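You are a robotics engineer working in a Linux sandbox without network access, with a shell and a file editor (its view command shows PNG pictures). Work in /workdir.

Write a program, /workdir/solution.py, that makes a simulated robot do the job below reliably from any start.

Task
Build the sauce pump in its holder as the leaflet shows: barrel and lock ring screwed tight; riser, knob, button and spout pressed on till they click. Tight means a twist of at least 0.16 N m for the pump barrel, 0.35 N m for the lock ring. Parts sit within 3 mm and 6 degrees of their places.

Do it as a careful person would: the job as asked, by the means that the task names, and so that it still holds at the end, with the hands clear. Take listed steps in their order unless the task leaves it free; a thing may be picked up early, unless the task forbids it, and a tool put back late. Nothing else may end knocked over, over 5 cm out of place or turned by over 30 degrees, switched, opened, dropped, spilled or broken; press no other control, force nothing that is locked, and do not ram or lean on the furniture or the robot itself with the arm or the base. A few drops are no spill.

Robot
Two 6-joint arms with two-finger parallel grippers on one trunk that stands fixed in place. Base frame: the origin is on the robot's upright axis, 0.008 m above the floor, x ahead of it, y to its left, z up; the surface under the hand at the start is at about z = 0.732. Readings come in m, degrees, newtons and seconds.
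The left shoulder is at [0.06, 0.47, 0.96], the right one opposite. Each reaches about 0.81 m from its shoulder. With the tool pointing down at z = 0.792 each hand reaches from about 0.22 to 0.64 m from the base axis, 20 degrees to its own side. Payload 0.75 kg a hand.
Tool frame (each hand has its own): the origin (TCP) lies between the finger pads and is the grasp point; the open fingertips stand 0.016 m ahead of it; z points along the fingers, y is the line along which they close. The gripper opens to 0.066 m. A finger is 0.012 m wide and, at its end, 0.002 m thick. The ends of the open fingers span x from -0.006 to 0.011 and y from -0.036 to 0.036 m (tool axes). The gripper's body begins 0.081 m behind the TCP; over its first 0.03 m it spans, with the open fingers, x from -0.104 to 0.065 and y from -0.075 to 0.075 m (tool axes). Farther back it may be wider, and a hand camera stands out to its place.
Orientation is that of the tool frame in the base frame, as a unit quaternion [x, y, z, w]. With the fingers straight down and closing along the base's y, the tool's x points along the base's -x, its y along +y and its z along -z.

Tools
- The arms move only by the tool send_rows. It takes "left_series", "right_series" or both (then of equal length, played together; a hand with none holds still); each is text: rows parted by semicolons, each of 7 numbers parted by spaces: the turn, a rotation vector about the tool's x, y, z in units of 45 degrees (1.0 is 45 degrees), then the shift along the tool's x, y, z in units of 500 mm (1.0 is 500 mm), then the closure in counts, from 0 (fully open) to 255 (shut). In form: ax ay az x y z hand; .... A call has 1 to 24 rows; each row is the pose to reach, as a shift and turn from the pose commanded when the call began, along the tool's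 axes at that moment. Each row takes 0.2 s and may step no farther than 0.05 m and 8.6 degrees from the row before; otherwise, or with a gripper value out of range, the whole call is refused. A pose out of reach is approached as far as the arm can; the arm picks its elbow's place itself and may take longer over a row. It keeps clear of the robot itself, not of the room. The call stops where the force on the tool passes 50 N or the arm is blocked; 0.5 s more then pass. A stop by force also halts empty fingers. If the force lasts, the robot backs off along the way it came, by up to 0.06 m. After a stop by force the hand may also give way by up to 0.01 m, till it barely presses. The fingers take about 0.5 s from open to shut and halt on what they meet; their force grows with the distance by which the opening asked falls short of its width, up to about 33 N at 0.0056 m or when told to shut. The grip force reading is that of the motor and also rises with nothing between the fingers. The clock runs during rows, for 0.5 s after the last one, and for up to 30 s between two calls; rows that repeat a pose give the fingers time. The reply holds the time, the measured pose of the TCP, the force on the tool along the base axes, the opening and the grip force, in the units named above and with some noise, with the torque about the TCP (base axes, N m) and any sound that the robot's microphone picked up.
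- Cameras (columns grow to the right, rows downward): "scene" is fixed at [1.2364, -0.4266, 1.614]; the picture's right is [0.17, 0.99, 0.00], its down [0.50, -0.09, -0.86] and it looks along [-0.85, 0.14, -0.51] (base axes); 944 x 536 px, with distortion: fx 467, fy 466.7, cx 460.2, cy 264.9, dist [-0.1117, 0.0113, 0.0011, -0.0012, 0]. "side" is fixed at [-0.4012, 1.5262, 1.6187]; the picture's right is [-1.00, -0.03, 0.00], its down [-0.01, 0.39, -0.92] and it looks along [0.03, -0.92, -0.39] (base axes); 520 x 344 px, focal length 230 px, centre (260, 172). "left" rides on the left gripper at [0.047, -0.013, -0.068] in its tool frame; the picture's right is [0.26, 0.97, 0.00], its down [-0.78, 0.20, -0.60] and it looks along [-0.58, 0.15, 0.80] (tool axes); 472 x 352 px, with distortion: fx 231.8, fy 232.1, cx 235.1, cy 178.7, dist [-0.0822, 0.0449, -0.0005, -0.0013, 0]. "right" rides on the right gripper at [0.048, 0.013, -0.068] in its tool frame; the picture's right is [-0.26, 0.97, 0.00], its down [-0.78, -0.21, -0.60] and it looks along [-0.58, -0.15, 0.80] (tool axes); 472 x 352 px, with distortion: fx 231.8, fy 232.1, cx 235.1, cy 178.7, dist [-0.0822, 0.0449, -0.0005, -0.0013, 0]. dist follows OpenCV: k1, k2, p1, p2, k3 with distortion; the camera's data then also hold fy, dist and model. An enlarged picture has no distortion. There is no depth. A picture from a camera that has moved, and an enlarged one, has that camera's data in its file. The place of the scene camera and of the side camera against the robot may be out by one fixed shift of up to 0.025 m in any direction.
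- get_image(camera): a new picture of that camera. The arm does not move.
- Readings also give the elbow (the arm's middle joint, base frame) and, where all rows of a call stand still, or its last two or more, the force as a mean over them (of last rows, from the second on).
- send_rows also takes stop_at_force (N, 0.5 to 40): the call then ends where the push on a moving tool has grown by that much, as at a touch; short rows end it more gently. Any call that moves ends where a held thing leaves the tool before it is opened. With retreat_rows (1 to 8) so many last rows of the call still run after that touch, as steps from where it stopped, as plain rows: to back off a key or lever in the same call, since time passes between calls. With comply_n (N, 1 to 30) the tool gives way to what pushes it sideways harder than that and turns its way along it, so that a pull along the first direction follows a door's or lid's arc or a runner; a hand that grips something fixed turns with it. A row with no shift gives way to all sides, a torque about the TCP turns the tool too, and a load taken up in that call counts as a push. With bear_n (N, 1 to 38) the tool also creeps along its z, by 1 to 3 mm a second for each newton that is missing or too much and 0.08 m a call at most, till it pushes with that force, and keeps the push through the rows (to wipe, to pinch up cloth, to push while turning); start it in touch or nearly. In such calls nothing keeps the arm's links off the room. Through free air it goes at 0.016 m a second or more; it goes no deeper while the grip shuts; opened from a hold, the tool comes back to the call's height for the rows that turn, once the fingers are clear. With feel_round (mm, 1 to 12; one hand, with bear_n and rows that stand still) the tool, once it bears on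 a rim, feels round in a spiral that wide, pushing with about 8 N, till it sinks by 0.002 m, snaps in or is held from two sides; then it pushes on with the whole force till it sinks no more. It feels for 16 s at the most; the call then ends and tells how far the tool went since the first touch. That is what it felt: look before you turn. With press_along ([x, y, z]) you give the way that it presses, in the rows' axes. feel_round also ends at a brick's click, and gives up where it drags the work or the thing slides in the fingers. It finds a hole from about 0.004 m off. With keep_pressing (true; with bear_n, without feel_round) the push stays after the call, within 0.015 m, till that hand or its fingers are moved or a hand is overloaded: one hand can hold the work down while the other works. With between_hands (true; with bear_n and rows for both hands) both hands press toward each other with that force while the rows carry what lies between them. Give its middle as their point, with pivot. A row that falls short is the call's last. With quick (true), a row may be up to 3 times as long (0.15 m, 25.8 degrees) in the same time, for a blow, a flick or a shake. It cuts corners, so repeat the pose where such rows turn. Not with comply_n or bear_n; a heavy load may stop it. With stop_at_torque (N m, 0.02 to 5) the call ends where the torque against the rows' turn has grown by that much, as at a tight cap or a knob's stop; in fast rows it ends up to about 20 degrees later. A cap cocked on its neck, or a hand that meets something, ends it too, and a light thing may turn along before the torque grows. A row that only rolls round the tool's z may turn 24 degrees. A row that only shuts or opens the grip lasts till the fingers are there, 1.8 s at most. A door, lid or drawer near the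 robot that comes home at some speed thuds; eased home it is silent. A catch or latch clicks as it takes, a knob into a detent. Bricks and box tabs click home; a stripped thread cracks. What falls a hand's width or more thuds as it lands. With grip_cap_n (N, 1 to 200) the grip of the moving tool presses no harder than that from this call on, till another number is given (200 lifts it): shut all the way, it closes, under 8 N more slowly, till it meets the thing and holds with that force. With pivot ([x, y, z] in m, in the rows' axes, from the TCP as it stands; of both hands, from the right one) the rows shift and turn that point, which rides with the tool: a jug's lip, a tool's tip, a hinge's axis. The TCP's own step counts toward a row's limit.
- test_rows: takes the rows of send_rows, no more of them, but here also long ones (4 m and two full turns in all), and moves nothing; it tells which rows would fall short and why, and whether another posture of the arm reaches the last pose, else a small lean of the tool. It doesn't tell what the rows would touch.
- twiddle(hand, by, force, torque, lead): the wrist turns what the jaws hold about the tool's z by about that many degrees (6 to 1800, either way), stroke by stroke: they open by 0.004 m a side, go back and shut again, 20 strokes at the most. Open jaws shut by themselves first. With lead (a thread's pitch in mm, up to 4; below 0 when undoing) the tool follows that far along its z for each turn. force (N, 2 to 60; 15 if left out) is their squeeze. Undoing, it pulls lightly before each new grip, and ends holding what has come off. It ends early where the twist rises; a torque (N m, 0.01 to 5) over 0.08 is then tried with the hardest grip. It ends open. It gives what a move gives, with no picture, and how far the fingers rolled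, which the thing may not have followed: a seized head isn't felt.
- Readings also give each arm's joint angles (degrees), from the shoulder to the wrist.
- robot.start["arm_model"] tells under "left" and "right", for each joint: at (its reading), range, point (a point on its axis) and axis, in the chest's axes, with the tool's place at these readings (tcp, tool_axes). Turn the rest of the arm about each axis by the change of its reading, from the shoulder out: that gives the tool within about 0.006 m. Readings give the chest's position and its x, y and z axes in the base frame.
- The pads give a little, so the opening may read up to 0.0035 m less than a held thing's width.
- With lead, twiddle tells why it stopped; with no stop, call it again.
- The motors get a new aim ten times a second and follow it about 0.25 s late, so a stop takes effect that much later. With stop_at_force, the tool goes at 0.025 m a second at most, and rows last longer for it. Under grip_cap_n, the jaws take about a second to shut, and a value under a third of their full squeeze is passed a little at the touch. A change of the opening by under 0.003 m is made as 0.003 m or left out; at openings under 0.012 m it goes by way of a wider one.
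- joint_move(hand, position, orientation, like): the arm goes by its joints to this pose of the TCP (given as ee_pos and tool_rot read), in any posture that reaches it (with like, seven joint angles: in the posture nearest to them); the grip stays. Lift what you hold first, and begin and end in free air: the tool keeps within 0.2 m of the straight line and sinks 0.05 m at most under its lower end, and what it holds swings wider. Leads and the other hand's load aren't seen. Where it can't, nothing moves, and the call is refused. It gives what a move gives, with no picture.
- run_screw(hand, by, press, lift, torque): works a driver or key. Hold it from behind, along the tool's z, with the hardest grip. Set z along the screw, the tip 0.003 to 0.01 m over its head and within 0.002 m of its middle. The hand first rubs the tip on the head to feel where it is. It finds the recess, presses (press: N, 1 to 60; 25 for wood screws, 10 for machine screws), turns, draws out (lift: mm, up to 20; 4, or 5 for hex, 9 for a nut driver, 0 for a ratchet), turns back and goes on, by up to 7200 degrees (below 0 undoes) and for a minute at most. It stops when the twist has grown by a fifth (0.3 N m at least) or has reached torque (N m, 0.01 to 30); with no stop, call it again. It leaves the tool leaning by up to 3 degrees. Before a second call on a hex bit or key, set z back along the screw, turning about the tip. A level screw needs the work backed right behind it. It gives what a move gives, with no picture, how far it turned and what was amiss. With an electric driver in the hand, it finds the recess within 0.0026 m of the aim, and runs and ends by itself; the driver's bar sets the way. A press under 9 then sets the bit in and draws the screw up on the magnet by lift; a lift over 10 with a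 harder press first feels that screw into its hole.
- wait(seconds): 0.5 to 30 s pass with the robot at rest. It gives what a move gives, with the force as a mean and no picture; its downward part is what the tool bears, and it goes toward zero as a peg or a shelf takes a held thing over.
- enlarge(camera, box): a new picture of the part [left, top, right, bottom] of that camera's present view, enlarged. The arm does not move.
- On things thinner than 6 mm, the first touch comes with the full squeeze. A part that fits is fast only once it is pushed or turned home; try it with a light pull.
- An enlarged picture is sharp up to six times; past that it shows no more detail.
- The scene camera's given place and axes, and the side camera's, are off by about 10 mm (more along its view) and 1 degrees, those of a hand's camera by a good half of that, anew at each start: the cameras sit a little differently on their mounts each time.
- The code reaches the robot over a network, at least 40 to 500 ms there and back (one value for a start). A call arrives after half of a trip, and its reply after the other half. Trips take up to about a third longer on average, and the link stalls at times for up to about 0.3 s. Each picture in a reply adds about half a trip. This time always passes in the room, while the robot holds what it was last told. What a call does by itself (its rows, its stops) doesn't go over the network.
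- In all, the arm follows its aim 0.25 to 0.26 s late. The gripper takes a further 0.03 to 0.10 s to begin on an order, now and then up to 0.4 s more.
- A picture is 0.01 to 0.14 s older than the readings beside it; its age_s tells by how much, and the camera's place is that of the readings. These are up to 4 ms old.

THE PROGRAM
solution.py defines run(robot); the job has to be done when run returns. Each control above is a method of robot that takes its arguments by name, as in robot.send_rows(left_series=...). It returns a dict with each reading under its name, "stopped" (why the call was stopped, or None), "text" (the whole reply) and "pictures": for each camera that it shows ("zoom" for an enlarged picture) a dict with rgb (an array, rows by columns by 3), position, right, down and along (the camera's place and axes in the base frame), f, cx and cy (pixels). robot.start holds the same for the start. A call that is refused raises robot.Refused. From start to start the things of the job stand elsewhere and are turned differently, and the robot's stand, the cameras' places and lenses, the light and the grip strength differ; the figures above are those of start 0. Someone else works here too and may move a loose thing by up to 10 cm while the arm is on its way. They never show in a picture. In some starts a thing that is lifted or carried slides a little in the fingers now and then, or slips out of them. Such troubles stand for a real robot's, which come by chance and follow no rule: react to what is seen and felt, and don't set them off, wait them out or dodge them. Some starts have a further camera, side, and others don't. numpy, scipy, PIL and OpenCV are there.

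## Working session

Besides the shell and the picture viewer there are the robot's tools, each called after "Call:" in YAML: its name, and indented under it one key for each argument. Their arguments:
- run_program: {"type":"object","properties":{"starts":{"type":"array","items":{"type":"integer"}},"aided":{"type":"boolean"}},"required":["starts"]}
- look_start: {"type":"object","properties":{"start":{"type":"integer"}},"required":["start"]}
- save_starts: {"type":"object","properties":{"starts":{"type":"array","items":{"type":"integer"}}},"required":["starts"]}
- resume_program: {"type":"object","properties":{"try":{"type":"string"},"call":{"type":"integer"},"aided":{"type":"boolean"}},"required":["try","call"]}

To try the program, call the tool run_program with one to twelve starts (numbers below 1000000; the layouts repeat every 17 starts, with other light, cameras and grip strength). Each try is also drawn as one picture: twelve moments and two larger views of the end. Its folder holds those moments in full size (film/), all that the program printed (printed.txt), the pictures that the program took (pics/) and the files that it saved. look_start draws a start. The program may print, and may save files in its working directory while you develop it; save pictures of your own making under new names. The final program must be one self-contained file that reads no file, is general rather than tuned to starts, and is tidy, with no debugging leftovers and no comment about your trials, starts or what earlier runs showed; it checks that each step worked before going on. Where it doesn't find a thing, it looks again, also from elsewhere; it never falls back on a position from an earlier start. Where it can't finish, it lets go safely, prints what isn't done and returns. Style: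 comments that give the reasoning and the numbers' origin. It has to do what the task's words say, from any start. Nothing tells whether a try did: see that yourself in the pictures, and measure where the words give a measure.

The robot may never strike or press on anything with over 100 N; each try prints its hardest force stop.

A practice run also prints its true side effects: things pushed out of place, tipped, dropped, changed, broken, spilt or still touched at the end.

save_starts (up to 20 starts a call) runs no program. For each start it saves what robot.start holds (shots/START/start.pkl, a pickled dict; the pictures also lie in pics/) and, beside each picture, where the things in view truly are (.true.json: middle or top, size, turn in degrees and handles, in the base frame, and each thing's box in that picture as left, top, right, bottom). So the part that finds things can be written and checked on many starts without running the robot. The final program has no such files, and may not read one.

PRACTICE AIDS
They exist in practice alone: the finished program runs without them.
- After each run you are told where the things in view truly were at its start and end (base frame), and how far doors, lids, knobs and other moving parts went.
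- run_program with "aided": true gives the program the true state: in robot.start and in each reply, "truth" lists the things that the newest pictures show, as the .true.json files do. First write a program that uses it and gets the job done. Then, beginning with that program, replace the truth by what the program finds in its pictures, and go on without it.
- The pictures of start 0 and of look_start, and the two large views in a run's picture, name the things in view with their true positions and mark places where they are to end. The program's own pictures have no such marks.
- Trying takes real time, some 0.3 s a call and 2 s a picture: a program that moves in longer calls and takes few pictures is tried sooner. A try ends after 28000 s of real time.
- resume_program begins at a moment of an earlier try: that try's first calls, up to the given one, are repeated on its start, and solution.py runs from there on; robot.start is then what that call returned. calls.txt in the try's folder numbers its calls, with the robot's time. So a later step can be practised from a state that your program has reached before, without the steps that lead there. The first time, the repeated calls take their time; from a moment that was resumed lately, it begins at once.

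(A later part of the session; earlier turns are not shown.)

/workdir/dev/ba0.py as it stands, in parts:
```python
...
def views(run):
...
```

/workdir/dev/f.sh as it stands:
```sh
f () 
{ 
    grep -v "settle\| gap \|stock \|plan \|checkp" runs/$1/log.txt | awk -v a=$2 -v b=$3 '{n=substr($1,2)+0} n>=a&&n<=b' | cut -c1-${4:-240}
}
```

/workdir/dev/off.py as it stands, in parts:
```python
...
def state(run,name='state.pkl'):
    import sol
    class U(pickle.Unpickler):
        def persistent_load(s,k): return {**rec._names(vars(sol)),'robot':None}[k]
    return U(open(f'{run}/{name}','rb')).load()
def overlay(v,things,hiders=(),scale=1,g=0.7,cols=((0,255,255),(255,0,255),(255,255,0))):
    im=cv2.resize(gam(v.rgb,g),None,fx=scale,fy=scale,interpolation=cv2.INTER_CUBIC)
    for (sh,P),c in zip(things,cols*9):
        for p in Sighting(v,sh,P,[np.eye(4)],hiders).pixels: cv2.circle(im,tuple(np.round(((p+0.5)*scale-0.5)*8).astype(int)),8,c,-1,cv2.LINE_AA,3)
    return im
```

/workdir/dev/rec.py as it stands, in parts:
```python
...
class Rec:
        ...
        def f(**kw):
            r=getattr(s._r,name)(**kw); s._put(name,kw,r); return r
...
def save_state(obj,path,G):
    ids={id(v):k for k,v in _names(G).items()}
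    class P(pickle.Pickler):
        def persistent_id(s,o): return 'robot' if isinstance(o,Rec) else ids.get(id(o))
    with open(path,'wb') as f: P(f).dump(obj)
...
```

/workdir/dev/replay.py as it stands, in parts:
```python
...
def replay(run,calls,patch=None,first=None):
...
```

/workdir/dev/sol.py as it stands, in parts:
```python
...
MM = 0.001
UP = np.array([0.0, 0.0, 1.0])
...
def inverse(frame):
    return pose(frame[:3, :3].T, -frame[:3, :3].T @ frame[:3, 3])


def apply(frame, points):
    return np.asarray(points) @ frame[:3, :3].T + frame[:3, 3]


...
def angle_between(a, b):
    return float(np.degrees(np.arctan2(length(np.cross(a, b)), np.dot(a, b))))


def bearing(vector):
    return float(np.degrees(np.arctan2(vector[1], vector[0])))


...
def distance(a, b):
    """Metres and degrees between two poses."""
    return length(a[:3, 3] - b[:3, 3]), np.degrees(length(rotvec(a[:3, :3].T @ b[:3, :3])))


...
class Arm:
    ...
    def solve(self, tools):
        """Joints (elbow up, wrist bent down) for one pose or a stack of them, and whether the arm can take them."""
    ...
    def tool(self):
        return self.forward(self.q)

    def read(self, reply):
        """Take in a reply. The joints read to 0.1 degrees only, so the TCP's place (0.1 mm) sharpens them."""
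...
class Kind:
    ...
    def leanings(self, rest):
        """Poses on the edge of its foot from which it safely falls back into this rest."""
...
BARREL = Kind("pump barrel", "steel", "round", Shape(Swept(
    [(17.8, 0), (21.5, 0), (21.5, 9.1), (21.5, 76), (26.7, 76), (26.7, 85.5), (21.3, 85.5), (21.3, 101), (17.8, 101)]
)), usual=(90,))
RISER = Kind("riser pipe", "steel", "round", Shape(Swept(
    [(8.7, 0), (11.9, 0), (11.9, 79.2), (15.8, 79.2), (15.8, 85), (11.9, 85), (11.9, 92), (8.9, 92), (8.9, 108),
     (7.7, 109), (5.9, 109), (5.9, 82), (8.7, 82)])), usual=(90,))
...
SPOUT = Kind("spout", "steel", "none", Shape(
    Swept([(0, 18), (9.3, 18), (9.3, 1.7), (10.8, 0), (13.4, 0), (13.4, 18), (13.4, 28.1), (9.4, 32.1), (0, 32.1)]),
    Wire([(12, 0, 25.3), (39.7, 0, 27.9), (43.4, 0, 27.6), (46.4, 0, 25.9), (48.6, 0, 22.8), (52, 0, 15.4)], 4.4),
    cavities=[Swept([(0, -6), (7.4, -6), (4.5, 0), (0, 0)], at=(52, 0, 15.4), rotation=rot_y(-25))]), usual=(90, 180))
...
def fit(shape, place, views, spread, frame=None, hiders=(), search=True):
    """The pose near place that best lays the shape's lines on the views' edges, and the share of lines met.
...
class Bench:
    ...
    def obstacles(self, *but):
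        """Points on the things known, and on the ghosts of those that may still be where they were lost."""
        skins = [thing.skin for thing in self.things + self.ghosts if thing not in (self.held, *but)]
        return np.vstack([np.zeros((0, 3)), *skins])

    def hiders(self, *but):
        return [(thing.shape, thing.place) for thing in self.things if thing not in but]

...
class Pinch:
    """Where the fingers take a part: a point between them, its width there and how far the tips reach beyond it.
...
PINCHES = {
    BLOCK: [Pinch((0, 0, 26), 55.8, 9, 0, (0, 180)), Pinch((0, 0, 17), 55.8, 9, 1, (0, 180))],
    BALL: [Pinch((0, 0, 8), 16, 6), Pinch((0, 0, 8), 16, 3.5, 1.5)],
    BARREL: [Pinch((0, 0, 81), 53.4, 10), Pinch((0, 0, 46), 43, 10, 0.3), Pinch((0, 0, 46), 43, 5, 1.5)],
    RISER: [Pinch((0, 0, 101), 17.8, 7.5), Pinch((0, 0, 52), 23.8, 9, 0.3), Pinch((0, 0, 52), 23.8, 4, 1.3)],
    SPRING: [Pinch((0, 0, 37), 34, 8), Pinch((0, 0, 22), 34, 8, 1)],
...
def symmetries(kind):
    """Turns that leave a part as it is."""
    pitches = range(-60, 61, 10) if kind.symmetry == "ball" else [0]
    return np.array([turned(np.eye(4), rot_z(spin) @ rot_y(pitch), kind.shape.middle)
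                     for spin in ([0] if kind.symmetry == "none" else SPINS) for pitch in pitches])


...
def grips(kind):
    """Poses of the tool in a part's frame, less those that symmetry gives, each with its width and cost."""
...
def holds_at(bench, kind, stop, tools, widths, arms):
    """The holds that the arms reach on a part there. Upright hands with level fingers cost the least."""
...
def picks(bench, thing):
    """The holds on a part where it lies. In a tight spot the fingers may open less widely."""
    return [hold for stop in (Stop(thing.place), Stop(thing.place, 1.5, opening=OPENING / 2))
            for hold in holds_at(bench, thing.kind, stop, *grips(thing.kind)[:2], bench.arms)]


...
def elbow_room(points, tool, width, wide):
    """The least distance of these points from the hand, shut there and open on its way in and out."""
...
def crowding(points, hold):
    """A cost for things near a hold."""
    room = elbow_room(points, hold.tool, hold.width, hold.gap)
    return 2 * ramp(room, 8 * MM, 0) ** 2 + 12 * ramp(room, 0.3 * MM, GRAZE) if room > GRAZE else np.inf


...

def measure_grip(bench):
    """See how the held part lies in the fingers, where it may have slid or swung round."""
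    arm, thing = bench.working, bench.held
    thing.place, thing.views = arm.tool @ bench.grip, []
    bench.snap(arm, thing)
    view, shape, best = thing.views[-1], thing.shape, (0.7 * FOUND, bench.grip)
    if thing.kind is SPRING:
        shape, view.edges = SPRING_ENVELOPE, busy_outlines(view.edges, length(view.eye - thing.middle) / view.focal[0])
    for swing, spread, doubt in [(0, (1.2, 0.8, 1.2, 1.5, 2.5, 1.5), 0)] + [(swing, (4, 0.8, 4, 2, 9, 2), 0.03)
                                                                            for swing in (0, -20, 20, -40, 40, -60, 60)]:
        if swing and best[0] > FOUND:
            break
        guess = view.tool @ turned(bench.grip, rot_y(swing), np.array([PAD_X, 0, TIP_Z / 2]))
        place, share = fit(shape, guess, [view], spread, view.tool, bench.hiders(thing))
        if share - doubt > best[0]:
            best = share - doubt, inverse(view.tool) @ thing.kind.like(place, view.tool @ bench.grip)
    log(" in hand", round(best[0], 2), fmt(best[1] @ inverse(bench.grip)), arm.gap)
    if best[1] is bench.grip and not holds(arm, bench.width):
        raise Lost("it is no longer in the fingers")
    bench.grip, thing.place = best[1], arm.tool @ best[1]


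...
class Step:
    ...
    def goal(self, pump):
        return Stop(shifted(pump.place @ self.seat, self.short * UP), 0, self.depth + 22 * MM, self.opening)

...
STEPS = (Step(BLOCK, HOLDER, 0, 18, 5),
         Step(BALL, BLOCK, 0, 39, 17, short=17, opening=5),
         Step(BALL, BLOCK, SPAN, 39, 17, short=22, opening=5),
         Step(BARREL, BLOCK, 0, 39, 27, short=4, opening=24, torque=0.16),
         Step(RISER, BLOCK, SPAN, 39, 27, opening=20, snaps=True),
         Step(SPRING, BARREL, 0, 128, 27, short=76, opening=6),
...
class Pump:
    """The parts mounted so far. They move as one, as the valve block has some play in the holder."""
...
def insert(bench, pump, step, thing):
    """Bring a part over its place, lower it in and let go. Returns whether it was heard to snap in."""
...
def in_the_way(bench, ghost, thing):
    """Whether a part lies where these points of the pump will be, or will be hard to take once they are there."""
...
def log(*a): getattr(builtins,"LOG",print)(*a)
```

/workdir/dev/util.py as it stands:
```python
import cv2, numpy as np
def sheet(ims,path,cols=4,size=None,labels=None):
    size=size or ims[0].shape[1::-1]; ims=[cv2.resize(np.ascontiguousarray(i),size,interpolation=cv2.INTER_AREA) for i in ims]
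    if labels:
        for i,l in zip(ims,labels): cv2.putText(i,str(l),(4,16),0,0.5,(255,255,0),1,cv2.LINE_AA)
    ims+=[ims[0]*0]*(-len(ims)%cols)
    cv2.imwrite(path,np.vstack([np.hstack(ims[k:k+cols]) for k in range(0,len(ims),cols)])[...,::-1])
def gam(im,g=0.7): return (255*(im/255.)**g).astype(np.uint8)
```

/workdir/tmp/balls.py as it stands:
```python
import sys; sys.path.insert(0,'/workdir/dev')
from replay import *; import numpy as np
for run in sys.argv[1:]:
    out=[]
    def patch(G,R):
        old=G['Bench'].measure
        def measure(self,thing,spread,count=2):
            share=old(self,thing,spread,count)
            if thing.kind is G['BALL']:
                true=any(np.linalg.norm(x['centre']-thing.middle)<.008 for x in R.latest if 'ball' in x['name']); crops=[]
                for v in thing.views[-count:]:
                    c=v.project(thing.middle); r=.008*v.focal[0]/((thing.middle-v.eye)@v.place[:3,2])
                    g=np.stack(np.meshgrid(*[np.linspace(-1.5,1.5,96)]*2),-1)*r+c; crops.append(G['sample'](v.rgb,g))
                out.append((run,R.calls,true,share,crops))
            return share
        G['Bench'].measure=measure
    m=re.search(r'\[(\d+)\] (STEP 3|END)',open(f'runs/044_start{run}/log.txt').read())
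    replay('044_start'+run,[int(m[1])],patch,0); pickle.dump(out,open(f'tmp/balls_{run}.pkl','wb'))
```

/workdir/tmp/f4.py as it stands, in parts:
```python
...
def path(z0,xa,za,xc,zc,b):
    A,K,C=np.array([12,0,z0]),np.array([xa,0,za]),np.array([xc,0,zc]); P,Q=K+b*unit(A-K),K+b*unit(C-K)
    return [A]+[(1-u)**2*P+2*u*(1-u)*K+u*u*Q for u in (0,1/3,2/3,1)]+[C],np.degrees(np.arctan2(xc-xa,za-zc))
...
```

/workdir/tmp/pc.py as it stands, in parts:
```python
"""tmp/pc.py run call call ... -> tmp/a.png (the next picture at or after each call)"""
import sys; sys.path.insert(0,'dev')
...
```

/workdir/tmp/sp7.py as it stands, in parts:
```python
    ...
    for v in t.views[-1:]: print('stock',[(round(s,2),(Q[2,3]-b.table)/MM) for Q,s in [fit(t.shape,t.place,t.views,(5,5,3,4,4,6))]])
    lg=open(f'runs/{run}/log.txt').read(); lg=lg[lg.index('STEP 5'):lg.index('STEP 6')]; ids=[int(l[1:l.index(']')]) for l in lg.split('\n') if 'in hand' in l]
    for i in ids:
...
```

```bash
cd /workdir && export OMP_NUM_THREADS=1 && . dev/f.sh; awk '{n=substr($1,2)+0} n>=639&&n<=700' runs/044_start46/log.txt | grep -v "settle" | cut -c1-160 | head -24; grep "riser" runs/044_start46/log.txt | head -4 | cut -c1-150; cat > tmp/a.py <<'E'
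import sys; sys.path.insert(0,'dev')
from off import *
import builtins; builtins.LOG=print
s=state('runs/'+sys.argv[1],sys.argv[2]+'.pkl'); b=s['b']; p=b.pump; st=STEPS[int(sys.argv[3])]
th=[t for t in b.things if t.kind is st.kind and t not in p.parts][0]
print(th.place.round(3), b.table, p.place[:3,3].round(3))
g=st.goal(p); pts=b.obstacles(th)
tools,widths,costs=grips(st.kind)
P=picks(b,th); G=holds_at(b,st.kind,g,tools,widths,b.arms)
for n,H in(('pick',P),('goal',G)):
    print(n,len(H))
    for h in sorted(H,key=lambda h:h.cost+min(crowding(pts,h),50))[:6]:
        rooms=[(round(elbow_room(t.skin,h.tool,h.width,h.gap)/MM,1),t.kind.name) for t in b.things if t is not th]
        print(h.arm.name,h.grip,round(h.cost,1),round(crowding(pts,h),1),min(rooms))
E
python3 tmp/a.py 044_start46 s3 4
```

```text
[639]  tight -17.0 [([0.501, 0.006, 0.818], 174.0, 0, [0.768, 0.869])]
[639] checkpoint s3
[639] STEP 4 riser pipe
[639] plan riser pipe inf
[639] TROUBLE the hands find no way to bring the riser pipe there [([0.645, -0.065, 0.755], -53.0, 87, [0.737, 0.774])] 
[658] examined riser pipe [ 0.65 -0.06  0.76] 0.42 1.2 0.42
[658] found [ 0.65 -0.06  0.76] [([0.645, -0.065, 0.755], -53.0, 87, [0.737, 0.774])]
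[658] plan riser pipe inf
[658] TROUBLE the hands find no way to bring the riser pipe there [([0.645, -0.065, 0.755], -53.0, 87, [0.737, 0.774])] 
[675] examined riser pipe [ 0.65 -0.06  0.76] 0.49 0.5 0.49
[675] found [ 0.65 -0.06  0.76] [([0.645, -0.065, 0.755], -53.0, 87, [0.737, 0.774])]
[675] plan riser pipe 36.9
[675] hold right lean 47 [ 0.64 -0.07  0.76] pick [ 40.  67.  46. -43.  30. 133.]
[677]  hover 0.48 [-0.5   0.34 -0.39] [ 0.12  0.29 -0.  ]
[679]  gap 0.0228 0.0238
[681]  in hand 0.44 [ 0.35  0.41 -0.77] [0.37 1.72 1.01] 0.0228
[681] plan riser pipe 12.8
[681] hold right lean 45 [0.4  0.16 0.78] put [ 65.  67.  42. -27.  31.  38.]
[684]  in hand 0.52 [ 0.07  0.33 -0.69] [-0.28 -1.59 -0.8 ] 0.0228
[691]  path (-0.2 1.9 21.9 F0) (-0.8 0.1 14.8 F1) (-0.5 -0.3 7.6 F2) (-0.1 0.5 1.1 F2) (0.1 0.5 -2.6 F3) (0.2 2.1 -1.7 F4) (-0.2 0.8 -3.8 F5)
[694] plan riser pipe 4.2
[694] hold left lean 32 [0.41 0.17 0.76] pick [ 54.  43.  91. -38.  59. 123.]
[699]  hover 0.49 [ -0.97  -0.19 -11.41] [-0.12  0.56  0.  ]
[699] plan riser pipe 4.2
[98] examined riser pipe [ 0.65 -0.06  0.76] 0.5 1.7 0.5
[98] stock riser pipe [ 0.65 -0.06  0.76]
[639] STEP 4 riser pipe
[639] plan riser pipe inf
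[[-0.033 -0.792 -0.609  0.681]
 [ 0.042 -0.61   0.791 -0.105]
 [-0.999 -0.     0.054  0.752]
 [ 0.     0.     0.     1.   ]] 0.7418088574840563 [0.503 0.008 0.74 ]
pick 31
right 20 11.7 inf (np.float64(-19.9), 'valve block')
right 19 11.9 inf (np.float64(-17.1), 'valve block')
right 15 12.0 inf (np.float64(-25.6), 'pump barrel')
right 20 12.1 inf (np.float64(-19.9), 'valve block')
right 16 12.1 inf (np.float64(-24.7), 'pump barrel')
right 18 12.2 inf (np.float64(-10.1), 'valve block')
goal 537
right 3 0.2 0.0 (np.float64(15.6), 'pump barrel')
right 3 0.2 0.0 (np.float64(18.1), 'pump barrel')
right 3 0.2 0.0 (np.float64(28.2), 'pump barrel')
right 32 0.2 0.0 (np.float64(34.7), 'pump barrel')
right 32 0.2 0.0 (np.float64(18.9), 'pump barrel')
right 3 0.2 0.0 (np.float64(34.7), 'pump barrel')
```

```bash
cd /workdir && export OMP_NUM_THREADS=1 && cat > tmp/b.py <<'E'
import sys; sys.path.insert(0,'dev')
from off import *
import builtins; builtins.LOG=print
for cp,k in (('stock',0),('s2',3)):
    s=state('runs/044_start46',cp+'.pkl'); b=s['b']; p=getattr(b,'pump',None) or Pump(b); st=STEPS[k]
    th=[t for t in b.things if t.kind is RISER][0]; pts=b.obstacles(th); ghost=apply(p.place@st.seat,st.kind.shape.skin)
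    print(cp,p.place[:3,3],bearing(p.place[:3,0]),in_the_way(b,ghost,th))
    for h in sorted(picks(b,th),key=lambda h:h.cost+min(crowding(pts,h),50))[:5]:
        rooms=[(round(elbow_room(t.skin,h.tool,h.width,h.gap)/MM,1),t.kind.name) for t in b.things if t is not th]
        print(h.arm.name,h.grip,round(h.cost,1),round(crowding(pts,h),1),round(crowding(ghost,h),1),min(rooms),np.degrees(h.arm.solve(h.tool)[0]).round(),round(angle_between(h.tool[:3,2],-UP)))
E
python3 tmp/b.py
```

```text
stock [0.5037     0.00922435 0.74094145] -94.82764033532652 False
right 20 11.7 inf inf (np.float64(-5.4), 'holder') [ 43.  67.  47. -37.  28. 130.] 46
right 19 11.9 inf inf (np.float64(-4.6), 'holder') [ 41.  66.  49. -27.  23. 120.] 45
right 15 12.0 inf inf (np.float64(-5.4), 'holder') [ 44.  67.  46. -37.  29. -50.] 46
right 20 12.1 inf inf (np.float64(-5.4), 'holder') [ 43.  67.  47. -37.  28. 130.] 46
right 16 12.1 inf inf (np.float64(-4.6), 'holder') [ 42.  66.  49. -28.  24. -59.] 45
s2 [0.50324979 0.00897488 0.73978596] -95.05063560224782 False
right 20 11.7 inf inf (np.float64(-20.3), 'valve block') [ 43.  67.  47. -37.  28. 130.] 46
right 19 11.9 inf inf (np.float64(-16.3), 'valve block') [ 41.  66.  49. -27.  23. 120.] 45
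right 15 12.0 inf inf (np.float64(-21.2), 'valve block') [ 44.  67.  46. -37.  29. -50.] 46
right 20 12.1 inf inf (np.float64(-20.3), 'valve block') [ 43.  67.  47. -37.  28. 130.] 46
right 16 12.1 inf inf (np.float64(-19.6), 'valve block') [ 42.  66.  49. -28.  24. -59.] 45
```

```bash
cd /workdir && export OMP_NUM_THREADS=1 && cat > tmp/b.py <<'E'
import sys; sys.path.insert(0,'dev')
from off import *
import sol
import builtins; builtins.LOG=print
s=state('runs/044_start46','stock.pkl'); b=s['b']; p=Pump(b)
th=[t for t in b.things if t.kind is RISER][0]; pts=b.obstacles(th); ghost=np.vstack([apply(p.place@STEPS[k].seat,STEPS[k].kind.shape.skin) for k in (0,3)])
print([np.degrees(a.offset).round(1) for a in b.arms])
for sp in (15,5):
  sol.SPINS=range(0,360,sp)
  for z,w,bite in ((12,23.8,4),(32,23.8,4),(52,23.8,9),(52,23.8,4),(70,23.8,4),(101,17.8,7.5),(101,17.8,3)):
    PINCHES[RISER]=[Pinch((0,0,z),w,bite)]; grips.cache_clear(); symmetries.cache_clear()
    P=picks(b,th); R=sorted([(h.cost+crowding(pts,h),i) for i,h in enumerate(P)]); ok=[r for r in R if r[0]<99]
    print(sp,z,bite,len(P),len(ok),[(round(c,1),P[i].arm.name,round(crowding(ghost,P[i]),1),np.degrees(P[i].arm.solve(P[i].tool)[0]).round().astype(int).tolist()) for c,i in ok[:2]])
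E
python3 tmp/b.py | sed 's/np.float64//g'; cat tmp/p1.py
```

```text
[array([-0.3,  0.1, -0.3,  0.3,  0.3,  1.3]), array([ 0.5, -0. , -0. , -0.4, -1.5, -3.1])]
15 12 4 0 0 []
15 32 4 11 0 []
15 52 9 0 0 []
15 52 4 17 0 []
15 70 4 12 0 []
15 101 7.5 14 0 []
15 101 3 24 4 [((17.7), 'right', inf, [36, 64, 53, 24, 20, -111]), ((18.8), 'right', inf, [38, 63, 53, 6, 19, -93])]
5 12 4 6 6 [((13.8), 'right', (0.0), [31, 68, 42, 3, 30, -96]), ((14.2), 'right', (0.0), [31, 68, 42, 4, 30, 84])]
5 32 4 21 10 [((11.3), 'right', (1.2), [33, 67, 43, 0, 30, -92]), ((11.5), 'right', (0.0), [33, 67, 43, 1, 30, 87])]
5 52 9 0 0 []
5 52 4 45 20 [((10.1), 'right', inf, [35, 67, 44, -2, 29, -88]), ((10.1), 'right', (0.0), [35, 67, 44, -1, 29, 91])]
5 70 4 27 12 [((9.4), 'right', (0.0), [35, 66, 44, 9, 29, 82]), ((9.6), 'right', inf, [35, 66, 45, 8, 29, -97])]
5 101 7.5 32 8 [((10.5), 'right', inf, [39, 67, 43, -8, 30, 100]), ((10.9), 'right', inf, [40, 67, 43, -8, 30, -79])]
5 101 3 62 24 [((9.5), 'right', inf, [39, 66, 45, -8, 29, 100]), ((9.5), 'right', inf, [41, 67, 44, -19, 32, 111])]
import sys; sys.path.insert(0,'/workdir/dev')
from off import *
import builtins; builtins.LOG=lambda *a:None
def world(s):
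    run=glob.glob(f'/workdir/runs/01[13]_start{s}')[0]; arms,views,t,truth=survey(run); G=pickle.load(open(run+'/guess.pkl','rb'))
    b=Bench.__new__(Bench); b.arms,b.table,b.things,b.held,b.working=arms,t,[],None,None; b.ghosts=[]; b.shunned=[]; b.edges=np.array([[-1,0,.22],[1,0,-.9]])
    for k in (HOLDER,BOARD,LEAFLET,DISH): 
        g,r=G[k.name]; b.things+=[Thing(k,g[i][1]) for i in r[:k.count]]
    for k in PARTS:
        for x in [x for x in truth if k.name in x['name']][:k.count]:
            tilt=x.get('tilt',0); g,r=G[k.name]
            if k in(BLOCK,LID) : P=g[r[0]][1]
            elif k is SPOUT: P=g[r[0]][1] if r else k.usual_rests()[0]
            elif k in(BARREL,RISER): P=pose(rot_z(x['yaw'])@rot_y(tilt)) if not r else g[r[0]][1]
            else: P=np.eye(4)
            th=Thing(k,P); m=np.array(x['centre']); m[2]=max(m[2],t+(th.middle-th.skin)[:,2].max()) if m[2]-t-(th.middle-th.skin)[:,2].max()>.0035 else t+(th.middle-th.skin)[:,2].max(); th.place=shifted(th.place,m-th.middle); b.things.append(th)
    dz=float(os.environ.get('TZ',t))-t; b.table+=dz
    for th in b.things: th.place=shifted(th.place,dz*UP)
    return b
def diag(b,th,goal):
    T,W,C=grips(th.kind); o=[]
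    for H in (picks(b,th),holds_at(b,th.kind,goal,T,W,b.arms)):
        pts=b.obstacles(th)
        if not H: o.append('unreach'); continue
        er=lambda p,h:elbow_room(p,h.tool,h.width,h.gap)
        r=[er(pts,h) for h in H]; h=H[int(np.argmax(r))]
        who=min([t for t in b.things if t is not th],key=lambda t:er(t.skin,h)).kind.name.split()[-1]
        o.append(f'{len(H)}h {min(max(r),.02)*1e3:.1f} {who}')
    return '{'+';'.join(o)+f' @{th.middle[0]:.2f},{th.middle[1]:.2f}'+'}'
def play(b,th,goal,aside=False):
    k=th.kind; o=''
    for _ in range(8):
        c,f=cheapest_chain(b,th,goal,[],aside)
        if c>4.5: c,f=cheapest_chain(b,th,goal,free_stops(b,th),aside)
        if f is None: o+='FAIL'+diag(b,th,goal); c0=99; break
        if not o: o=f'{c:.0f}:'+(diag(b,th,goal) if c>14 else ''); c0=c
        lean=angle_between(f.tool[:3,2],-UP); sk=abs(np.degrees(np.arcsin(f.tool[2,1]))); sk=f's{sk:.0f}' if sk>8 else ''
        if not b.held: b.held,b.grip,b.width,b.working=th,inverse(f.tool)@th.place,f.width,f.arm; o+=f'{f.arm.name[0].upper()}{lean:.0f}{sk}'
        else:
            b.held=None; o+=f'>{lean:.0f}{sk}'; stop=f.stop
            if stop.cost: th.place=k.like(stop.rest.place); o+=('u' if stop.rest.place[2,2]>.9 else 'l')+("'" if stop.rest is not stop else '')
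            if stop is goal or aside: break
    b.held=None; return c0,o
nm=lambda k:k.name.split()[0 if k is LOCK_RING else -1][:4]
if __name__=='__main__':
  for s in map(int,sys.argv[1:]):
    b=world(s); pump=Pump(b); H=pump.place; out=f'{s}:'; t0=time.time()
    for n,st in enumerate(STEPS):
            for s2 in STEPS[n+1:] if st.kind in (BLOCK,BARREL,RISER,LID) else ():
                for th in b.things:
                    if th.kind is s2.kind and th not in pump.parts and in_the_way(b,apply(pump.place@st.seat,st.kind.shape.skin),th): out+=f' ASIDE<{nm(st.kind)} {nm(th.kind)} '+play(b,th,s2.goal(pump),True)[1]
            k=st.kind; th=next(t for t in b.things if t.kind is k and t not in pump.parts); c0,o=play(b,th,st.goal(pump))
            th.place=pump.place@st.seat; pump.parts.append(th)
            if c0>4.9: out+=f' {nm(k)} {o}'
    print(out,f'{time.time()-t0:.0f}s',flush=True)
```

```bash
cd /workdir && export OMP_NUM_THREADS=1 && . dev/f.sh; f 044_start47 2380 2512 170 | grep -v "path\|peek"; python3 - <<'E'
import sys; sys.path.insert(0,'dev')
from off import *
print(SPOUT.bulk)
for r in SPOUT.rests: print(r[2,:3].round(2), round(angle_between(r[:3,2],UP)), [ (round(distance(l,r)[1])) for l in SPOUT.leanings(r)])
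E
```

```text
[2380]  after 0.78 [-0.83  0.41  0.44] [0.12 0.25 0.  ] [([0.497, 0.006, 0.927], -119.0, 0, [0.919, 0.934])]
[2380] STEP 14 spout
[2380] hold right lean 21 [ 0.58 -0.25  0.77] pick [  27.   46.   79.  -16.   38. -156.]
[2382]  hover 0.54 [ 0.89 -0.36  1.11] [0.58 0.14 0.28]
[2388]  in hand 0.56 [-0.51  0.21  0.72] [-0.12 -0.54  0.97] 0.0254
[2388] hold right lean 52 [ 0.35 -0.18  0.76] put [ 61.  55.  78. -35.  89. 152.]
[2392]  in hand 0.53 [-0.12  0.05  0.05] [ 0.19  0.31 -0.07] 0.0254
[2402] hold right lean 10 [ 0.36 -0.2   0.76] pick [ 39.  34. 102.  11.  50.  46.]
[2405]  hover 0.18 [-1.21  0.41 -0.42] [-0.01 -0.03 -2.34]
[2405] TROUBLE it is no longer there [([0.377, -0.192, 0.747], -4.0, 22, [0.718, 0.776])] 
[2421] examined spout [ 0.47 -0.1   0.76] 0.22 -2.0 0.22
[2425] examined spout [ 0.54 -0.13  0.75] 0.16 -6.7 0.16
[2429] examined spout [ 0.39 -0.18  0.75] 0.23 -4.7 0.23
[2433] examined spout [ 0.24 -0.09  0.74] 0.19 2.8 0.19
[2437] examined spout [ 0.47 -0.1   0.76] 0.18 2.2 0.18
[2441] examined spout [ 0.43 -0.07  0.75] 0.22 2.4 0.22
[2445] examined spout [ 0.38 -0.19  0.75] 0.33 -1.0 0.33
[2445] found [ 0.38 -0.19  0.75] [([0.377, -0.192, 0.747], -4.0, 22, [0.718, 0.776])]
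[2445] hold right lean 45 [ 0.36 -0.19  0.76] pick [  22.   40.  105.   54.   60. -162.]
[2448]  hover 0.38 [-2.47  0.37 -1.71] [ 0.72 -0.99 -2.26]
[2450] TROUBLE the fingers missed it [([0.375, -0.187, 0.752], -13.0, 2, [0.734, 0.769])] 
[2467] examined spout [ 0.47 -0.12  0.74] 0.15 2.4 0.15
[2471] examined spout [ 0.54 -0.12  0.75] 0.2 1.4 0.19
[2477] examined spout [ 0.52 -0.08  0.75] 0.19 4.2 0.17
[2481] examined spout [ 0.38 -0.19  0.75] 0.25 2.1 0.25
[2485] examined spout [ 0.38 -0.19  0.75] 0.55 -1.1 0.55
[2485] found [ 0.38 -0.19  0.75] [([0.374, -0.187, 0.751], -15.0, 0, [0.734, 0.768])]
[2485] hold right lean 10 [ 0.36 -0.19  0.76] pick [ 39.  34. 103.  13.  47.  60.]
[2487]  hover 0.52 [ 1.13  0.27 -0.18] [-0.36 -0.41  0.03]
[2491]  in hand 0.56 [-0.09  0.44 -0.01] [0.3  0.42 1.26] 0.0257
[2491] hold right lean 10 [ 0.5  -0.07  0.88] goal [ 41.  49.  48.   4.  75. 150.]
[2493]  in hand 0.68 [-0.11  0.    0.07] [ 0.07 -0.06  0.12] 0.0257
[2495]  mouth 0.52 [-1.53 -2.24 -0.13]
[2506]  release [([0.488, -0.081, 0.87], -95.0, 0, [0.853, 0.887])]
[2510]  after 0.65 [-0.39  0.14  0.85] [-0.24 -0.14  0.2 ] [([0.488, -0.081, 0.87], -94.0, 0, [0.853, 0.887])]
[2512] END all cpu 180 sim 4738.8
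Bulk(centre=array([0.00685291, 0.00012147, 0.01941621]), mass=np.float64(0.1203288703525179))
[0. 0. 1.] 0 [26, 18, 25, 18]
[-0.35  0.57  0.74] 42 [26, 26]
[-0.18 -0.98 -0.  ] 90 [26, 18, 26, 26]
[-0.18  0.98 -0.  ] 90 [26, 26, 26, 18]
[-0.13 -0.69 -0.71] 135 [26, 18, 26]
[-0.13  0.69 -0.71] 135 [26, 26, 18]
[-0.   -0.01 -1.  ] 179 [26, 20, 26, 18]
```

```bash
cd /workdir && export OMP_NUM_THREADS=1 && . dev/f.sh; f 044_start43 222 300 150 | grep -v "path\|peek" | head -20; cat src/e_shapes.py | sed -n 1,200p | grep -n "def \|class " ; cat dev/dims.py | head -30
```

```text
[224]  after 0.86 [-1.71  1.18  0.67] [0. 0. 0.] [([0.459, -0.051, 0.756], 108.0, 4, [0.747, 0.765]), ([0.459, -0.116, 0.756], -118.0, 12, [0.746, 0.7
[224] STEP 3 pump barrel
[224] hold left lean 39 [0.48 0.32 0.76] pick [   4.   41.   99.   50.   55. -128.]
[228]  hover 0.44 [-1.81 -1.07 -0.85] [ 0.13  0.87 -0.  ]
[232]  in hand 0.43 [0.5  0.64 0.79] [-1.41  4.39 -1.4 ] 0.0533
[232] hold left lean 40 [ 0.46 -0.05  0.84] goal [ 48.  47.  68.  31.  32. 130.]
[235]  in hand 0.46 [-0.09  0.09 -0.02] [-0.43 -0.22 -0.35] 0.0533
[237]  mouth 0.57 [-1.25 -0.12  0.02]
[263] TROUBLE it does not go in [([0.46, -0.047, 0.838], 105.0, 5, [0.784, 0.891])] 
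[263] hold left lean 41 [ 0.46 -0.05  0.84] goal [ 48.  47.  68.  32.  31. 129.]
[265]  in hand 0.43 [-0.08 -0.03 -0.2 ] [0.11 0.22 0.08] 0.0533
[267]  mouth 0.52 [-0.66  0.23  0.2 ]
[293] TROUBLE it does not go in [([0.459, -0.045, 0.836], 105.0, 8, [0.782, 0.891])] 
[293] hold left lean 40 [ 0.46 -0.05  0.84] goal [ 48.  47.  68.  31.  31. 130.]
[295]  in hand 0.4 [ 0.29 -0.19  0.07] [ 0.63 -2.43  0.67] 0.0533
[295] hold left lean 43 [ 0.45 -0.05  0.84] goal [  59.   47.   69.  -40.   32. -123.]
[299]  in hand 0.41 [0.   0.22 0.39] [-1.11  1.92 -1.1 ] 0.0533
[299] hold left lean 41 [ 0.46 -0.05  0.84] goal [ 48.  46.  69.  32.  30. 129.]
7:def outline(*discs):
16:def rectangle(long, wide):
20:class Swept:
27:    def __init__(self, profile, core=((0, 0, 0),), at=(0, 0, 0), rotation=np.eye(3)):
49:    def depth(self, points):
61:    def ring(self, radius, height, step):
72:    def lines(self, eye, step):
90:class Wire:
93:    def __init__(self, path, radius):
102:    def depth(self, points):
105:    def lines(self, eye, step):
121:class Hull:
124:    def __init__(self, corners):
128:    def depth(self, points):
132:class Shape:
135:    def __init__(self, *solids, cavities=()):
141:    def depth(self, points):
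146:    def skin(self):
157:    def lines(self, eye, step):
163:    def hides(self, points, eye):
import sys,time; sys.path.insert(0,'/workdir/dev')
from mv9 import *
def conv(x,y,z=0): return np.array([x+0.0039-0.009*y,y+0.0075*(x-0.03),TABLE+z])
def up(x,y,yaw=0): return pose(rot_z(yaw+.5),conv(x,y))
def lie(x,y,z,yaw,tilt,h,roll=0):
    R=rot_z(yaw)@rot_y(tilt)@rot_z(roll); return pose(R,conv(x,y,z)-R[:,2]*h*MM)
def met(sh,Qs,vs,tol):
    t=[]
    for v,Q in zip(vs,Qs):
        s=Sighting(v,sh,Q,[np.eye(4)],()); sg=max(tol*MM/s.pixel,.9); o,su=s.edges_near(3*sg); t.append((su*np.exp(-.5*(o/sg)**2)).max(1).mean())
    return np.mean(t)
def tune(name,make,p,P,vs,spread,fixed='',rounds=((3,.6),(1.2,.3),(.5,.2))):
    p=dict(p); Q=P
    for rng,tol in rounds:
        sh=make(**p); Q,sc=fit(sh,Q,vs,spread)
        Qs=[fit(sh,Q,[v],(.5,.5,.1,.01,.01,.01),frame=pose(v.place[:3,:3],apply(Q,sh.middle)),search=False)[0] for v in vs]
        for k in p:
            if k in fixed.split(): continue
            xs=p[k]+np.linspace(-rng,rng,11); s=[met(make(**{**p,k:x}),Qs,vs,tol)-0.001*((x-p[k])/rng)**2 for x in xs]
            p[k]=round(float(xs[np.argmax(s)]),2)
    sh=make(**p); Q,sc=fit(sh,Q,vs,spread)
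    Qs=[fit(sh,Q,[v],(.5,.5,.1,.01,.01,.01),frame=pose(v.place[:3,:3],apply(Q,sh.middle)),search=False) for v in vs]
    print(name,' '.join(f'{k}={x:.1f}' for k,x in p.items()),'|',round(sc,2),[round(q[1],2) for q in Qs],'z',round((Q[2,3]-TABLE)*1e3,1),'tilt',round(angle_between(Q[:3,2],UP),1),flush=True)
    return [overlay(v,[(sh,q[0])]) for v,q in zip(vs,Qs)]
```

```bash
cd /workdir && export OMP_NUM_THREADS=1 && cat dev/rec.py | sed -n 1,80p; ps aux | grep balls.py | head -2; cat tmp/balls.log
```

```text
"""Development only: a robot wrapper that logs every call and reply."""
import pickle, numpy as np, cv2
class Rec:
    def __init__(s, robot):
        s._r=robot; s.start=robot.start; s.Refused=robot.Refused
        s._f=open('log.pkl','wb'); s.calls=-1; s.truth=[]; s.now=0; s._put('start',{},robot.start)
    def _put(s,name,kw,r):
        r=dict(r); s.calls+=1; s.now=r.get('time_s',s.now)
        new=r.get('truth') or []
        s.latest=new or getattr(s,'latest',[])
        for x in new:
            same=[t for t in s.truth if t['name']==x['name'] and not any(t is n for n in new)]
            near=[t for t in same if np.linalg.norm(np.array(t['centre'])-x['centre'])<.006]
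            drop=near if x['name'] in('valve ball','portion ring') else same
            s.truth=[t for t in s.truth if not any(t is d for d in drop)]+[x]
        if r.get('pictures'):
            r['pictures']={c:{**p,'rgb':cv2.imencode('.png',p['rgb'])[1]} for c,p in r['pictures'].items()}
        pickle.dump((name,kw,r),s._f); s._f.flush()
    def note(s,tag,**kw):
        pickle.dump(('note',dict(tag=tag,**kw),{}),s._f); s._f.flush()
    def __getattr__(s,name):
        def f(**kw):
            r=getattr(s._r,name)(**kw); s._put(name,kw,r); return r
        return f
def load(run):
    import glob
    p=run if '/' in str(run) else glob.glob(f'/workdir/runs/{int(run):03d}_*')[0]
    out=[]
    with open(p+'/log.pkl','rb') as f:
        while True:
            try: n,kw,r=pickle.load(f)
            except Exception: break
            for c,pic in (r.get('pictures') or {}).items(): pic['rgb']=cv2.imdecode(pic['rgb'],cv2.IMREAD_COLOR)
            out.append((n,kw,r))
    return out

def _names(G):
    out={}
    def add(k,v):
        if isinstance(v,type) and v.__module__==G['Arm'].__module__ or type(v).__name__ in('Shape','Kind'): out.setdefault(k,v)
    for k,v in G.items():
        add(k,v)
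        if isinstance(v,dict) and k.isupper():
            for kk,vv in v.items(): add(f'{k}/{kk}',vv)
    return out
def save_state(obj,path,G):
    ids={id(v):k for k,v in _names(G).items()}
    class P(pickle.Pickler):
        def persistent_id(s,o): return 'robot' if isinstance(o,Rec) else ids.get(id(o))
    with open(path,'wb') as f: P(f).dump(obj)
def load_state(path,G,robot=None):
    names={**_names(G),'robot':robot}
    class U(pickle.Unpickler):
        def persistent_load(s,k): return names[k]
    return U(open(path,'rb')).load()
agent     7506  0.0  0.0   4324  2668 ?        S    14:19   0:00 grep balls.py
```

```bash
cd /workdir && export OMP_NUM_THREADS=1 && cat > tmp/grips.py <<'E'
import sys; sys.path.insert(0,'/workdir/dev')
from replay import *; import numpy as np, copy
for run in sys.argv[1:]:
    out=[]; GG=[]
    def patch(G,R):
        old=G['measure_grip']; GG.append(G)
        def mg(b):
            prior=b.grip; old(b); v=b.held.views[-1]; v.__dict__.pop('edges',None)
            out.append(dict(run=run,call=R.calls,kind=b.held.kind,prior=prior,grip=b.grip,view=v,hiders=b.hiders(b.held),width=b.width,truth=[x for x in R.latest if b.held.kind.name in x['name']]))
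        G['measure_grip']=mg
    T=open(f'runs/{run}/log.txt').read(); a=re.search(r'\[(\d+)\] STEP 3',T); m=re.search(r'\[(\d+)\] (STEP 5|END)',T)
    if a:
        replay(run,[int(m[1])],patch,int(a[1]))
        for o in out: o['hiders']=[]
        rec.save_state(out,f'tmp/grips_{run}.pkl',GG[0])
E
time python3 tmp/grips.py 044_start{41,43,44,45,46,47,48,53,55} 2>&1 | tail; ls -la tmp/grips_* tmp/balls_*; ps aux | grep balls.py | head -1
```

```text
pump barrel: it does not go in
pump barrel: it does not go in
pump barrel: it does not go in
pump barrel: it does not go in
044_start43 replay ended 486 Trouble('it does not go in')
riser pipe: it does not go in
riser pipe: the hands find no way to bring the riser pipe there
riser pipe: the hands find no way to bring the riser pipe there
pump barrel: it does not get tight
riser pipe: it does not go in
-rw-r--r-- 1 agent agent 2659343 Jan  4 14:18 tmp/balls_40.pkl
-rw-r--r-- 1 agent agent  498689 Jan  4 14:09 tmp/balls_41.pkl
-rw-r--r-- 1 agent agent  166307 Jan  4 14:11 tmp/balls_42.pkl
-rw-r--r-- 1 agent agent  166307 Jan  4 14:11 tmp/balls_43.pkl
-rw-r--r-- 1 agent agent  110954 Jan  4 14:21 tmp/balls_44.pkl
-rw-r--r-- 1 agent agent  277107 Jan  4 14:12 tmp/balls_45.pkl
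-rw-r--r-- 1 agent agent 1828314 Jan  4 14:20 tmp/balls_46.pkl
-rw-r--r-- 1 agent agent  332498 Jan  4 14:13 tmp/balls_47.pkl
-rw-r--r-- 1 agent agent  387898 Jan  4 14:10 tmp/balls_48.pkl
-rw-r--r-- 1 agent agent  277107 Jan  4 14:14 tmp/balls_53.pkl
-rw-r--r-- 1 agent agent  277107 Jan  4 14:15 tmp/balls_55.pkl
-rw-r--r-- 1 agent agent 3503434 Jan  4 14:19 tmp/grips_044_start41.pkl
-rw-r--r-- 1 agent agent 9476813 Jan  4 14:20 tmp/grips_044_start43.pkl
-rw-r--r-- 1 agent agent 6993097 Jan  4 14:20 tmp/grips_044_start44.pkl
-rw-r--r-- 1 agent agent 2501030 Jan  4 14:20 tmp/grips_044_start45.pkl
-rw-r--r-- 1 agent agent 3998917 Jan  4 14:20 tmp/grips_044_start46.pkl
-rw-r--r-- 1 agent agent 3999357 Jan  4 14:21 tmp/grips_044_start47.pkl
-rw-r--r-- 1 agent agent 4002390 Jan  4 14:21 tmp/grips_044_start48.pkl
-rw-r--r-- 1 agent agent 3005002 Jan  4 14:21 tmp/grips_044_start53.pkl
-rw-r--r-- 1 agent agent 3002376 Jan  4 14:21 tmp/grips_044_start55.pkl
real	1m53.758s
user	1m52.022s
sys	0m0.406s
```

```bash
cd /workdir && export OMP_NUM_THREADS=1 && cat > tmp/g1.py <<'E'
import sys; sys.path.insert(0,'dev')
from off import *
D=[o for f in sorted(glob.glob('tmp/grips_044*.pkl')) for o in state('tmp',f[4:])]
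def rep(o,g):
    P=o['view'].tool@g; t=o['truth'][0] if o['truth'] else None
    tilt=angle_between(P[:3,2],UP); tilt=min(tilt,180-tilt)
    return f"tilt {tilt:.1f}/{t and t.get('tilt')} d {t and ((apply(P,o['kind'].shape.middle)-t['centre'])/MM).round().astype(int).tolist()}"
if __name__=='__main__':
  for i,o in enumerate(D):
    v=o['view']; P=v.tool@o['grip']; sl=angle_between(v.eye-apply(P,o['kind'].shape.middle),P[:3,2])
    print(i,o['run'][-2:],o['call'],o['kind'].name[:6],round(o['width']*1e3),'slant',round(sl),rep(o,o['grip']),'prior',rep(o,o['prior'])[:10])
E
python3 tmp/g1.py
```

```text
0 41 552 pump b 43 slant 22 tilt 84.7/86 d [-5, 3, 1] prior tilt 85.2/
1 41 555 pump b 43 slant 23 tilt 0.9/0 d [-4, 2, 2] prior tilt 0.4/0
2 41 587 pump b 43 slant 22 tilt 0.7/2 d [-4, 2, 3] prior tilt 0.7/2
3 41 596 pump b 43 slant 22 tilt 1.3/36 d [-12, 1, -5] prior tilt 1.3/3
4 41 605 pump b 43 slant 22 tilt 1.7/36 d [-12, 1, -5] prior tilt 1.7/3
5 41 613 pump b 43 slant 22 tilt 0.1/35 d [-13, 0, -6] prior tilt 0.1/3
6 43 232 pump b 53 slant 11 tilt 80.9/86 d [4, -3, -3] prior tilt 85.3/
7 43 235 pump b 53 slant 11 tilt 0.7/5 d [-2, -5, 0] prior tilt 0.4/5
8 43 265 pump b 53 slant 11 tilt 0.0/5 d [-2, -5, 0] prior tilt 0.3/5
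9 43 295 pump b 53 slant 13 tilt 2.8/8 d [-2, -5, 0] prior tilt 0.3/8
10 43 299 pump b 53 slant 11 tilt 2.8/4 d [1, -6, 0] prior tilt 0.6/4
11 43 303 pump b 53 slant 11 tilt 0.6/6 d [-3, -6, 0] prior tilt 0.1/6
12 43 335 pump b 53 slant 13 tilt 3.3/9 d [-2, -6, 0] prior tilt 0.4/9
13 43 339 pump b 53 slant 11 tilt 3.4/5 d [1, -7, 1] prior tilt 0.7/5
14 43 343 pump b 53 slant 14 tilt 4.4/8 d [-4, -4, 0] prior tilt 0.3/8
15 43 347 pump b 53 slant 12 tilt 3.5/5 d [0, -7, 1] prior tilt 0.2/5
16 43 349 pump b 53 slant 11 tilt 0.2/7 d [1, -6, 0] prior tilt 0.2/7
17 43 378 pump b 53 slant 11 tilt 1.3/9 d [2, -8, 0] prior tilt 0.3/9
18 43 415 pump b 53 slant 13 tilt 3.2/10 d [-2, -6, -1] prior tilt 0.2/1
19 43 419 pump b 53 slant 11 tilt 2.4/6 d [1, -7, 0] prior tilt 0.2/6
20 43 423 pump b 53 slant 14 tilt 4.3/8 d [-3, -5, 0] prior tilt 0.2/8
21 43 427 pump b 53 slant 13 tilt 1.2/4 d [0, -6, 1] prior tilt 0.3/4
22 43 456 pump b 53 slant 11 tilt 2.0/3 d [-1, -6, 0] prior tilt 0.1/3
23 43 458 pump b 53 slant 11 tilt 0.1/5 d [0, -5, 1] prior tilt 0.4/5
24 44 211 pump b 53 slant 10 tilt 84.3/85 d [-5, -2, -1] prior tilt 84.2/
25 44 214 pump b 53 slant 9 tilt 2.4/2 d [-4, -1, -2] prior tilt 0.3/2
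26 44 216 pump b 53 slant 9 tilt 0.0/0 d [-5, -1, -2] prior tilt 0.0/0
27 44 235 pump b 53 slant 26 tilt 0.6/0 d [-5, -2, -2] prior tilt 0.3/0
28 44 238 pump b 53 slant 26 tilt 0.5/0 d [-4, -1, -4] prior tilt 0.1/0
29 44 316 riser  24 slant 16 tilt 86.8/87 d [-5, 0, -1] prior tilt 86.5/
30 44 319 riser  24 slant 20 tilt 3.4/3 d [-4, -1, -2] prior tilt 0.7/3
31 44 321 riser  24 slant 19 tilt 0.6/1 d [-5, -1, -1] prior tilt 0.6/1
32 44 342 riser  18 slant 23 tilt 0.9/1 d [-4, -1, 0] prior tilt 0.3/1
33 44 344 riser  18 slant 23 tilt 0.2/0 d [-3, -1, -2] prior tilt 0.2/0
34 44 373 riser  18 slant 24 tilt 2.4/2 d [-3, -2, -2] prior tilt 0.3/2
35 44 375 riser  18 slant 24 tilt 0.2/0 d [-3, -1, -1] prior tilt 0.3/0
36 45 196 pump b 43 slant 23 tilt 85.7/86 d [-2, 3, -2] prior tilt 86.3/
37 45 199 pump b 43 slant 23 tilt 0.9/2 d [0, 2, -3] prior tilt 0.6/2
38 45 287 riser  24 slant 40 tilt 87.2/88 d [4, 1, -1] prior tilt 87.1/
39 45 289 riser  24 slant 39 tilt 0.1/1 d [0, 2, -1] prior tilt 0.2/1
40 46 506 pump b 43 slant 39 tilt 85.2/85 d [1, 1, 0] prior tilt 84.9/
41 46 509 pump b 43 slant 39 tilt 0.7/1 d [3, 2, -1] prior tilt 0.7/1
42 46 681 riser  24 slant 37 tilt 85.8/87 d [3, 3, 1] prior tilt 87.7/
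43 46 684 riser  24 slant 38 tilt 65.5/114 d [1, 1, 0] prior tilt 67.1/
44 46 705 riser  24 slant 29 tilt 87.5/87 d [2, 1, 1] prior tilt 87.5/
45 46 708 riser  24 slant 29 tilt 0.5/0 d [2, 2, -1] prior tilt 0.2/0
46 47 229 pump b 53 slant 15 tilt 86.1/86 d [8, -5, -1] prior tilt 85.7/
47 47 232 pump b 53 slant 15 tilt 0.1/1 d [4, -5, -1] prior tilt 0.2/1
48 47 1861 riser  18 slant 37 tilt 1.1/1 d [6, -3, 2] prior tilt 0.5/1
49 47 1863 riser  18 slant 37 tilt 0.3/1 d [4, -5, 1] prior tilt 0.3/1
50 47 1892 riser  18 slant 40 tilt 4.0/4 d [4, -5, 1] prior tilt 0.1/4
51 47 1894 riser  18 slant 40 tilt 0.5/1 d [4, -4, 1] prior tilt 0.2/1
52 48 405 pump b 43 slant 20 tilt 85.0/86 d [0, 2, -1] prior tilt 85.1/
53 48 408 pump b 43 slant 20 tilt 1.2/1 d [-1, 0, -3] prior tilt 0.8/1
54 48 484 riser  18 slant 38 tilt 89.5/91 d [-2, 0, -1] prior tilt 89.8/
55 48 487 riser  18 slant 38 tilt 87.3/87 d [-3, 1, -1] prior tilt 87.2/
56 48 506 riser  24 slant 19 tilt 87.1/87 d [-3, 1, -1] prior tilt 86.8/
57 48 509 riser  24 slant 19 tilt 0.5/0 d [-1, -1, -1] prior tilt 0.4/0
58 53 198 pump b 43 slant 19 tilt 84.5/85 d [6, 1, -3] prior tilt 85.5/
59 53 200 pump b 43 slant 20 tilt 0.6/1 d [6, -1, -2] prior tilt 0.5/1
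60 53 278 riser  24 slant 27 tilt 87.4/87 d [7, 1, 1] prior tilt 87.6/
61 53 281 riser  24 slant 26 tilt 0.7/1 d [7, 1, 1] prior tilt 0.6/1
62 55 242 pump b 53 slant 57 tilt 84.9/86 d [-1, 1, -2] prior tilt 85.7/
63 55 246 pump b 53 slant 56 tilt 0.7/1 d [-2, 2, -2] prior tilt 0.6/1
64 55 344 riser  18 slant 41 tilt 0.4/1 d [-3, -1, -1] prior tilt 0.5/1
65 55 347 riser  18 slant 41 tilt 0.1/0 d [-1, -1, -1] prior tilt 0.2/0
```

```bash
cd /workdir && export OMP_NUM_THREADS=1 && cat > tmp/g2.py <<'E'
import sys; sys.path.insert(0,'tmp')
from g1 import *
ims=[]
for i,g in ((6,'prior'),(6,'grip'),(25,'grip')):
    o=D[i]; v=o['view']; ims.append(overlay(v,[(BARREL.shape,v.tool@o[g])],scale=1.4))
    for sp in((1.2, 0.8, 1.2, 1.5, 2.5, 1.5),(1.2,.8,1.2,.3,.3,.3),(4, 0.8, 4, 2, 9, 2)):
        P,s=fit(BARREL.shape,v.tool@o[g],[v],sp,v.tool); print(i,g,round(s,3),rep(o,inverse(v.tool)@P))
ims.append(cv2.resize(gam(D[6]['view'].rgb,.7),None,fx=1.4,fy=1.4,interpolation=cv2.INTER_CUBIC))
cv2.imwrite('tmp/a.png',np.vstack([np.hstack(ims[:2]),np.hstack(ims[2:])])[...,::-1])
E
python3 tmp/g2.py
```

```text
6 prior 0.435 tilt 80.9/86 d [4, -3, -3]
6 prior 0.324 tilt 85.3/86 d [3, -3, 0]
6 prior 0.435 tilt 80.9/86 d [4, -3, -3]
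6 grip 0.435 tilt 81.0/86 d [4, -3, -3]
6 grip 0.445 tilt 80.9/86 d [4, -3, -3]
6 grip 0.437 tilt 80.7/86 d [4, -3, -3]
25 grip 0.556 tilt 2.4/2 d [-4, -1, -2]
25 grip 0.556 tilt 2.4/2 d [-4, -1, -2]
25 grip 0.556 tilt 2.4/2 d [-4, -1, -2]
```

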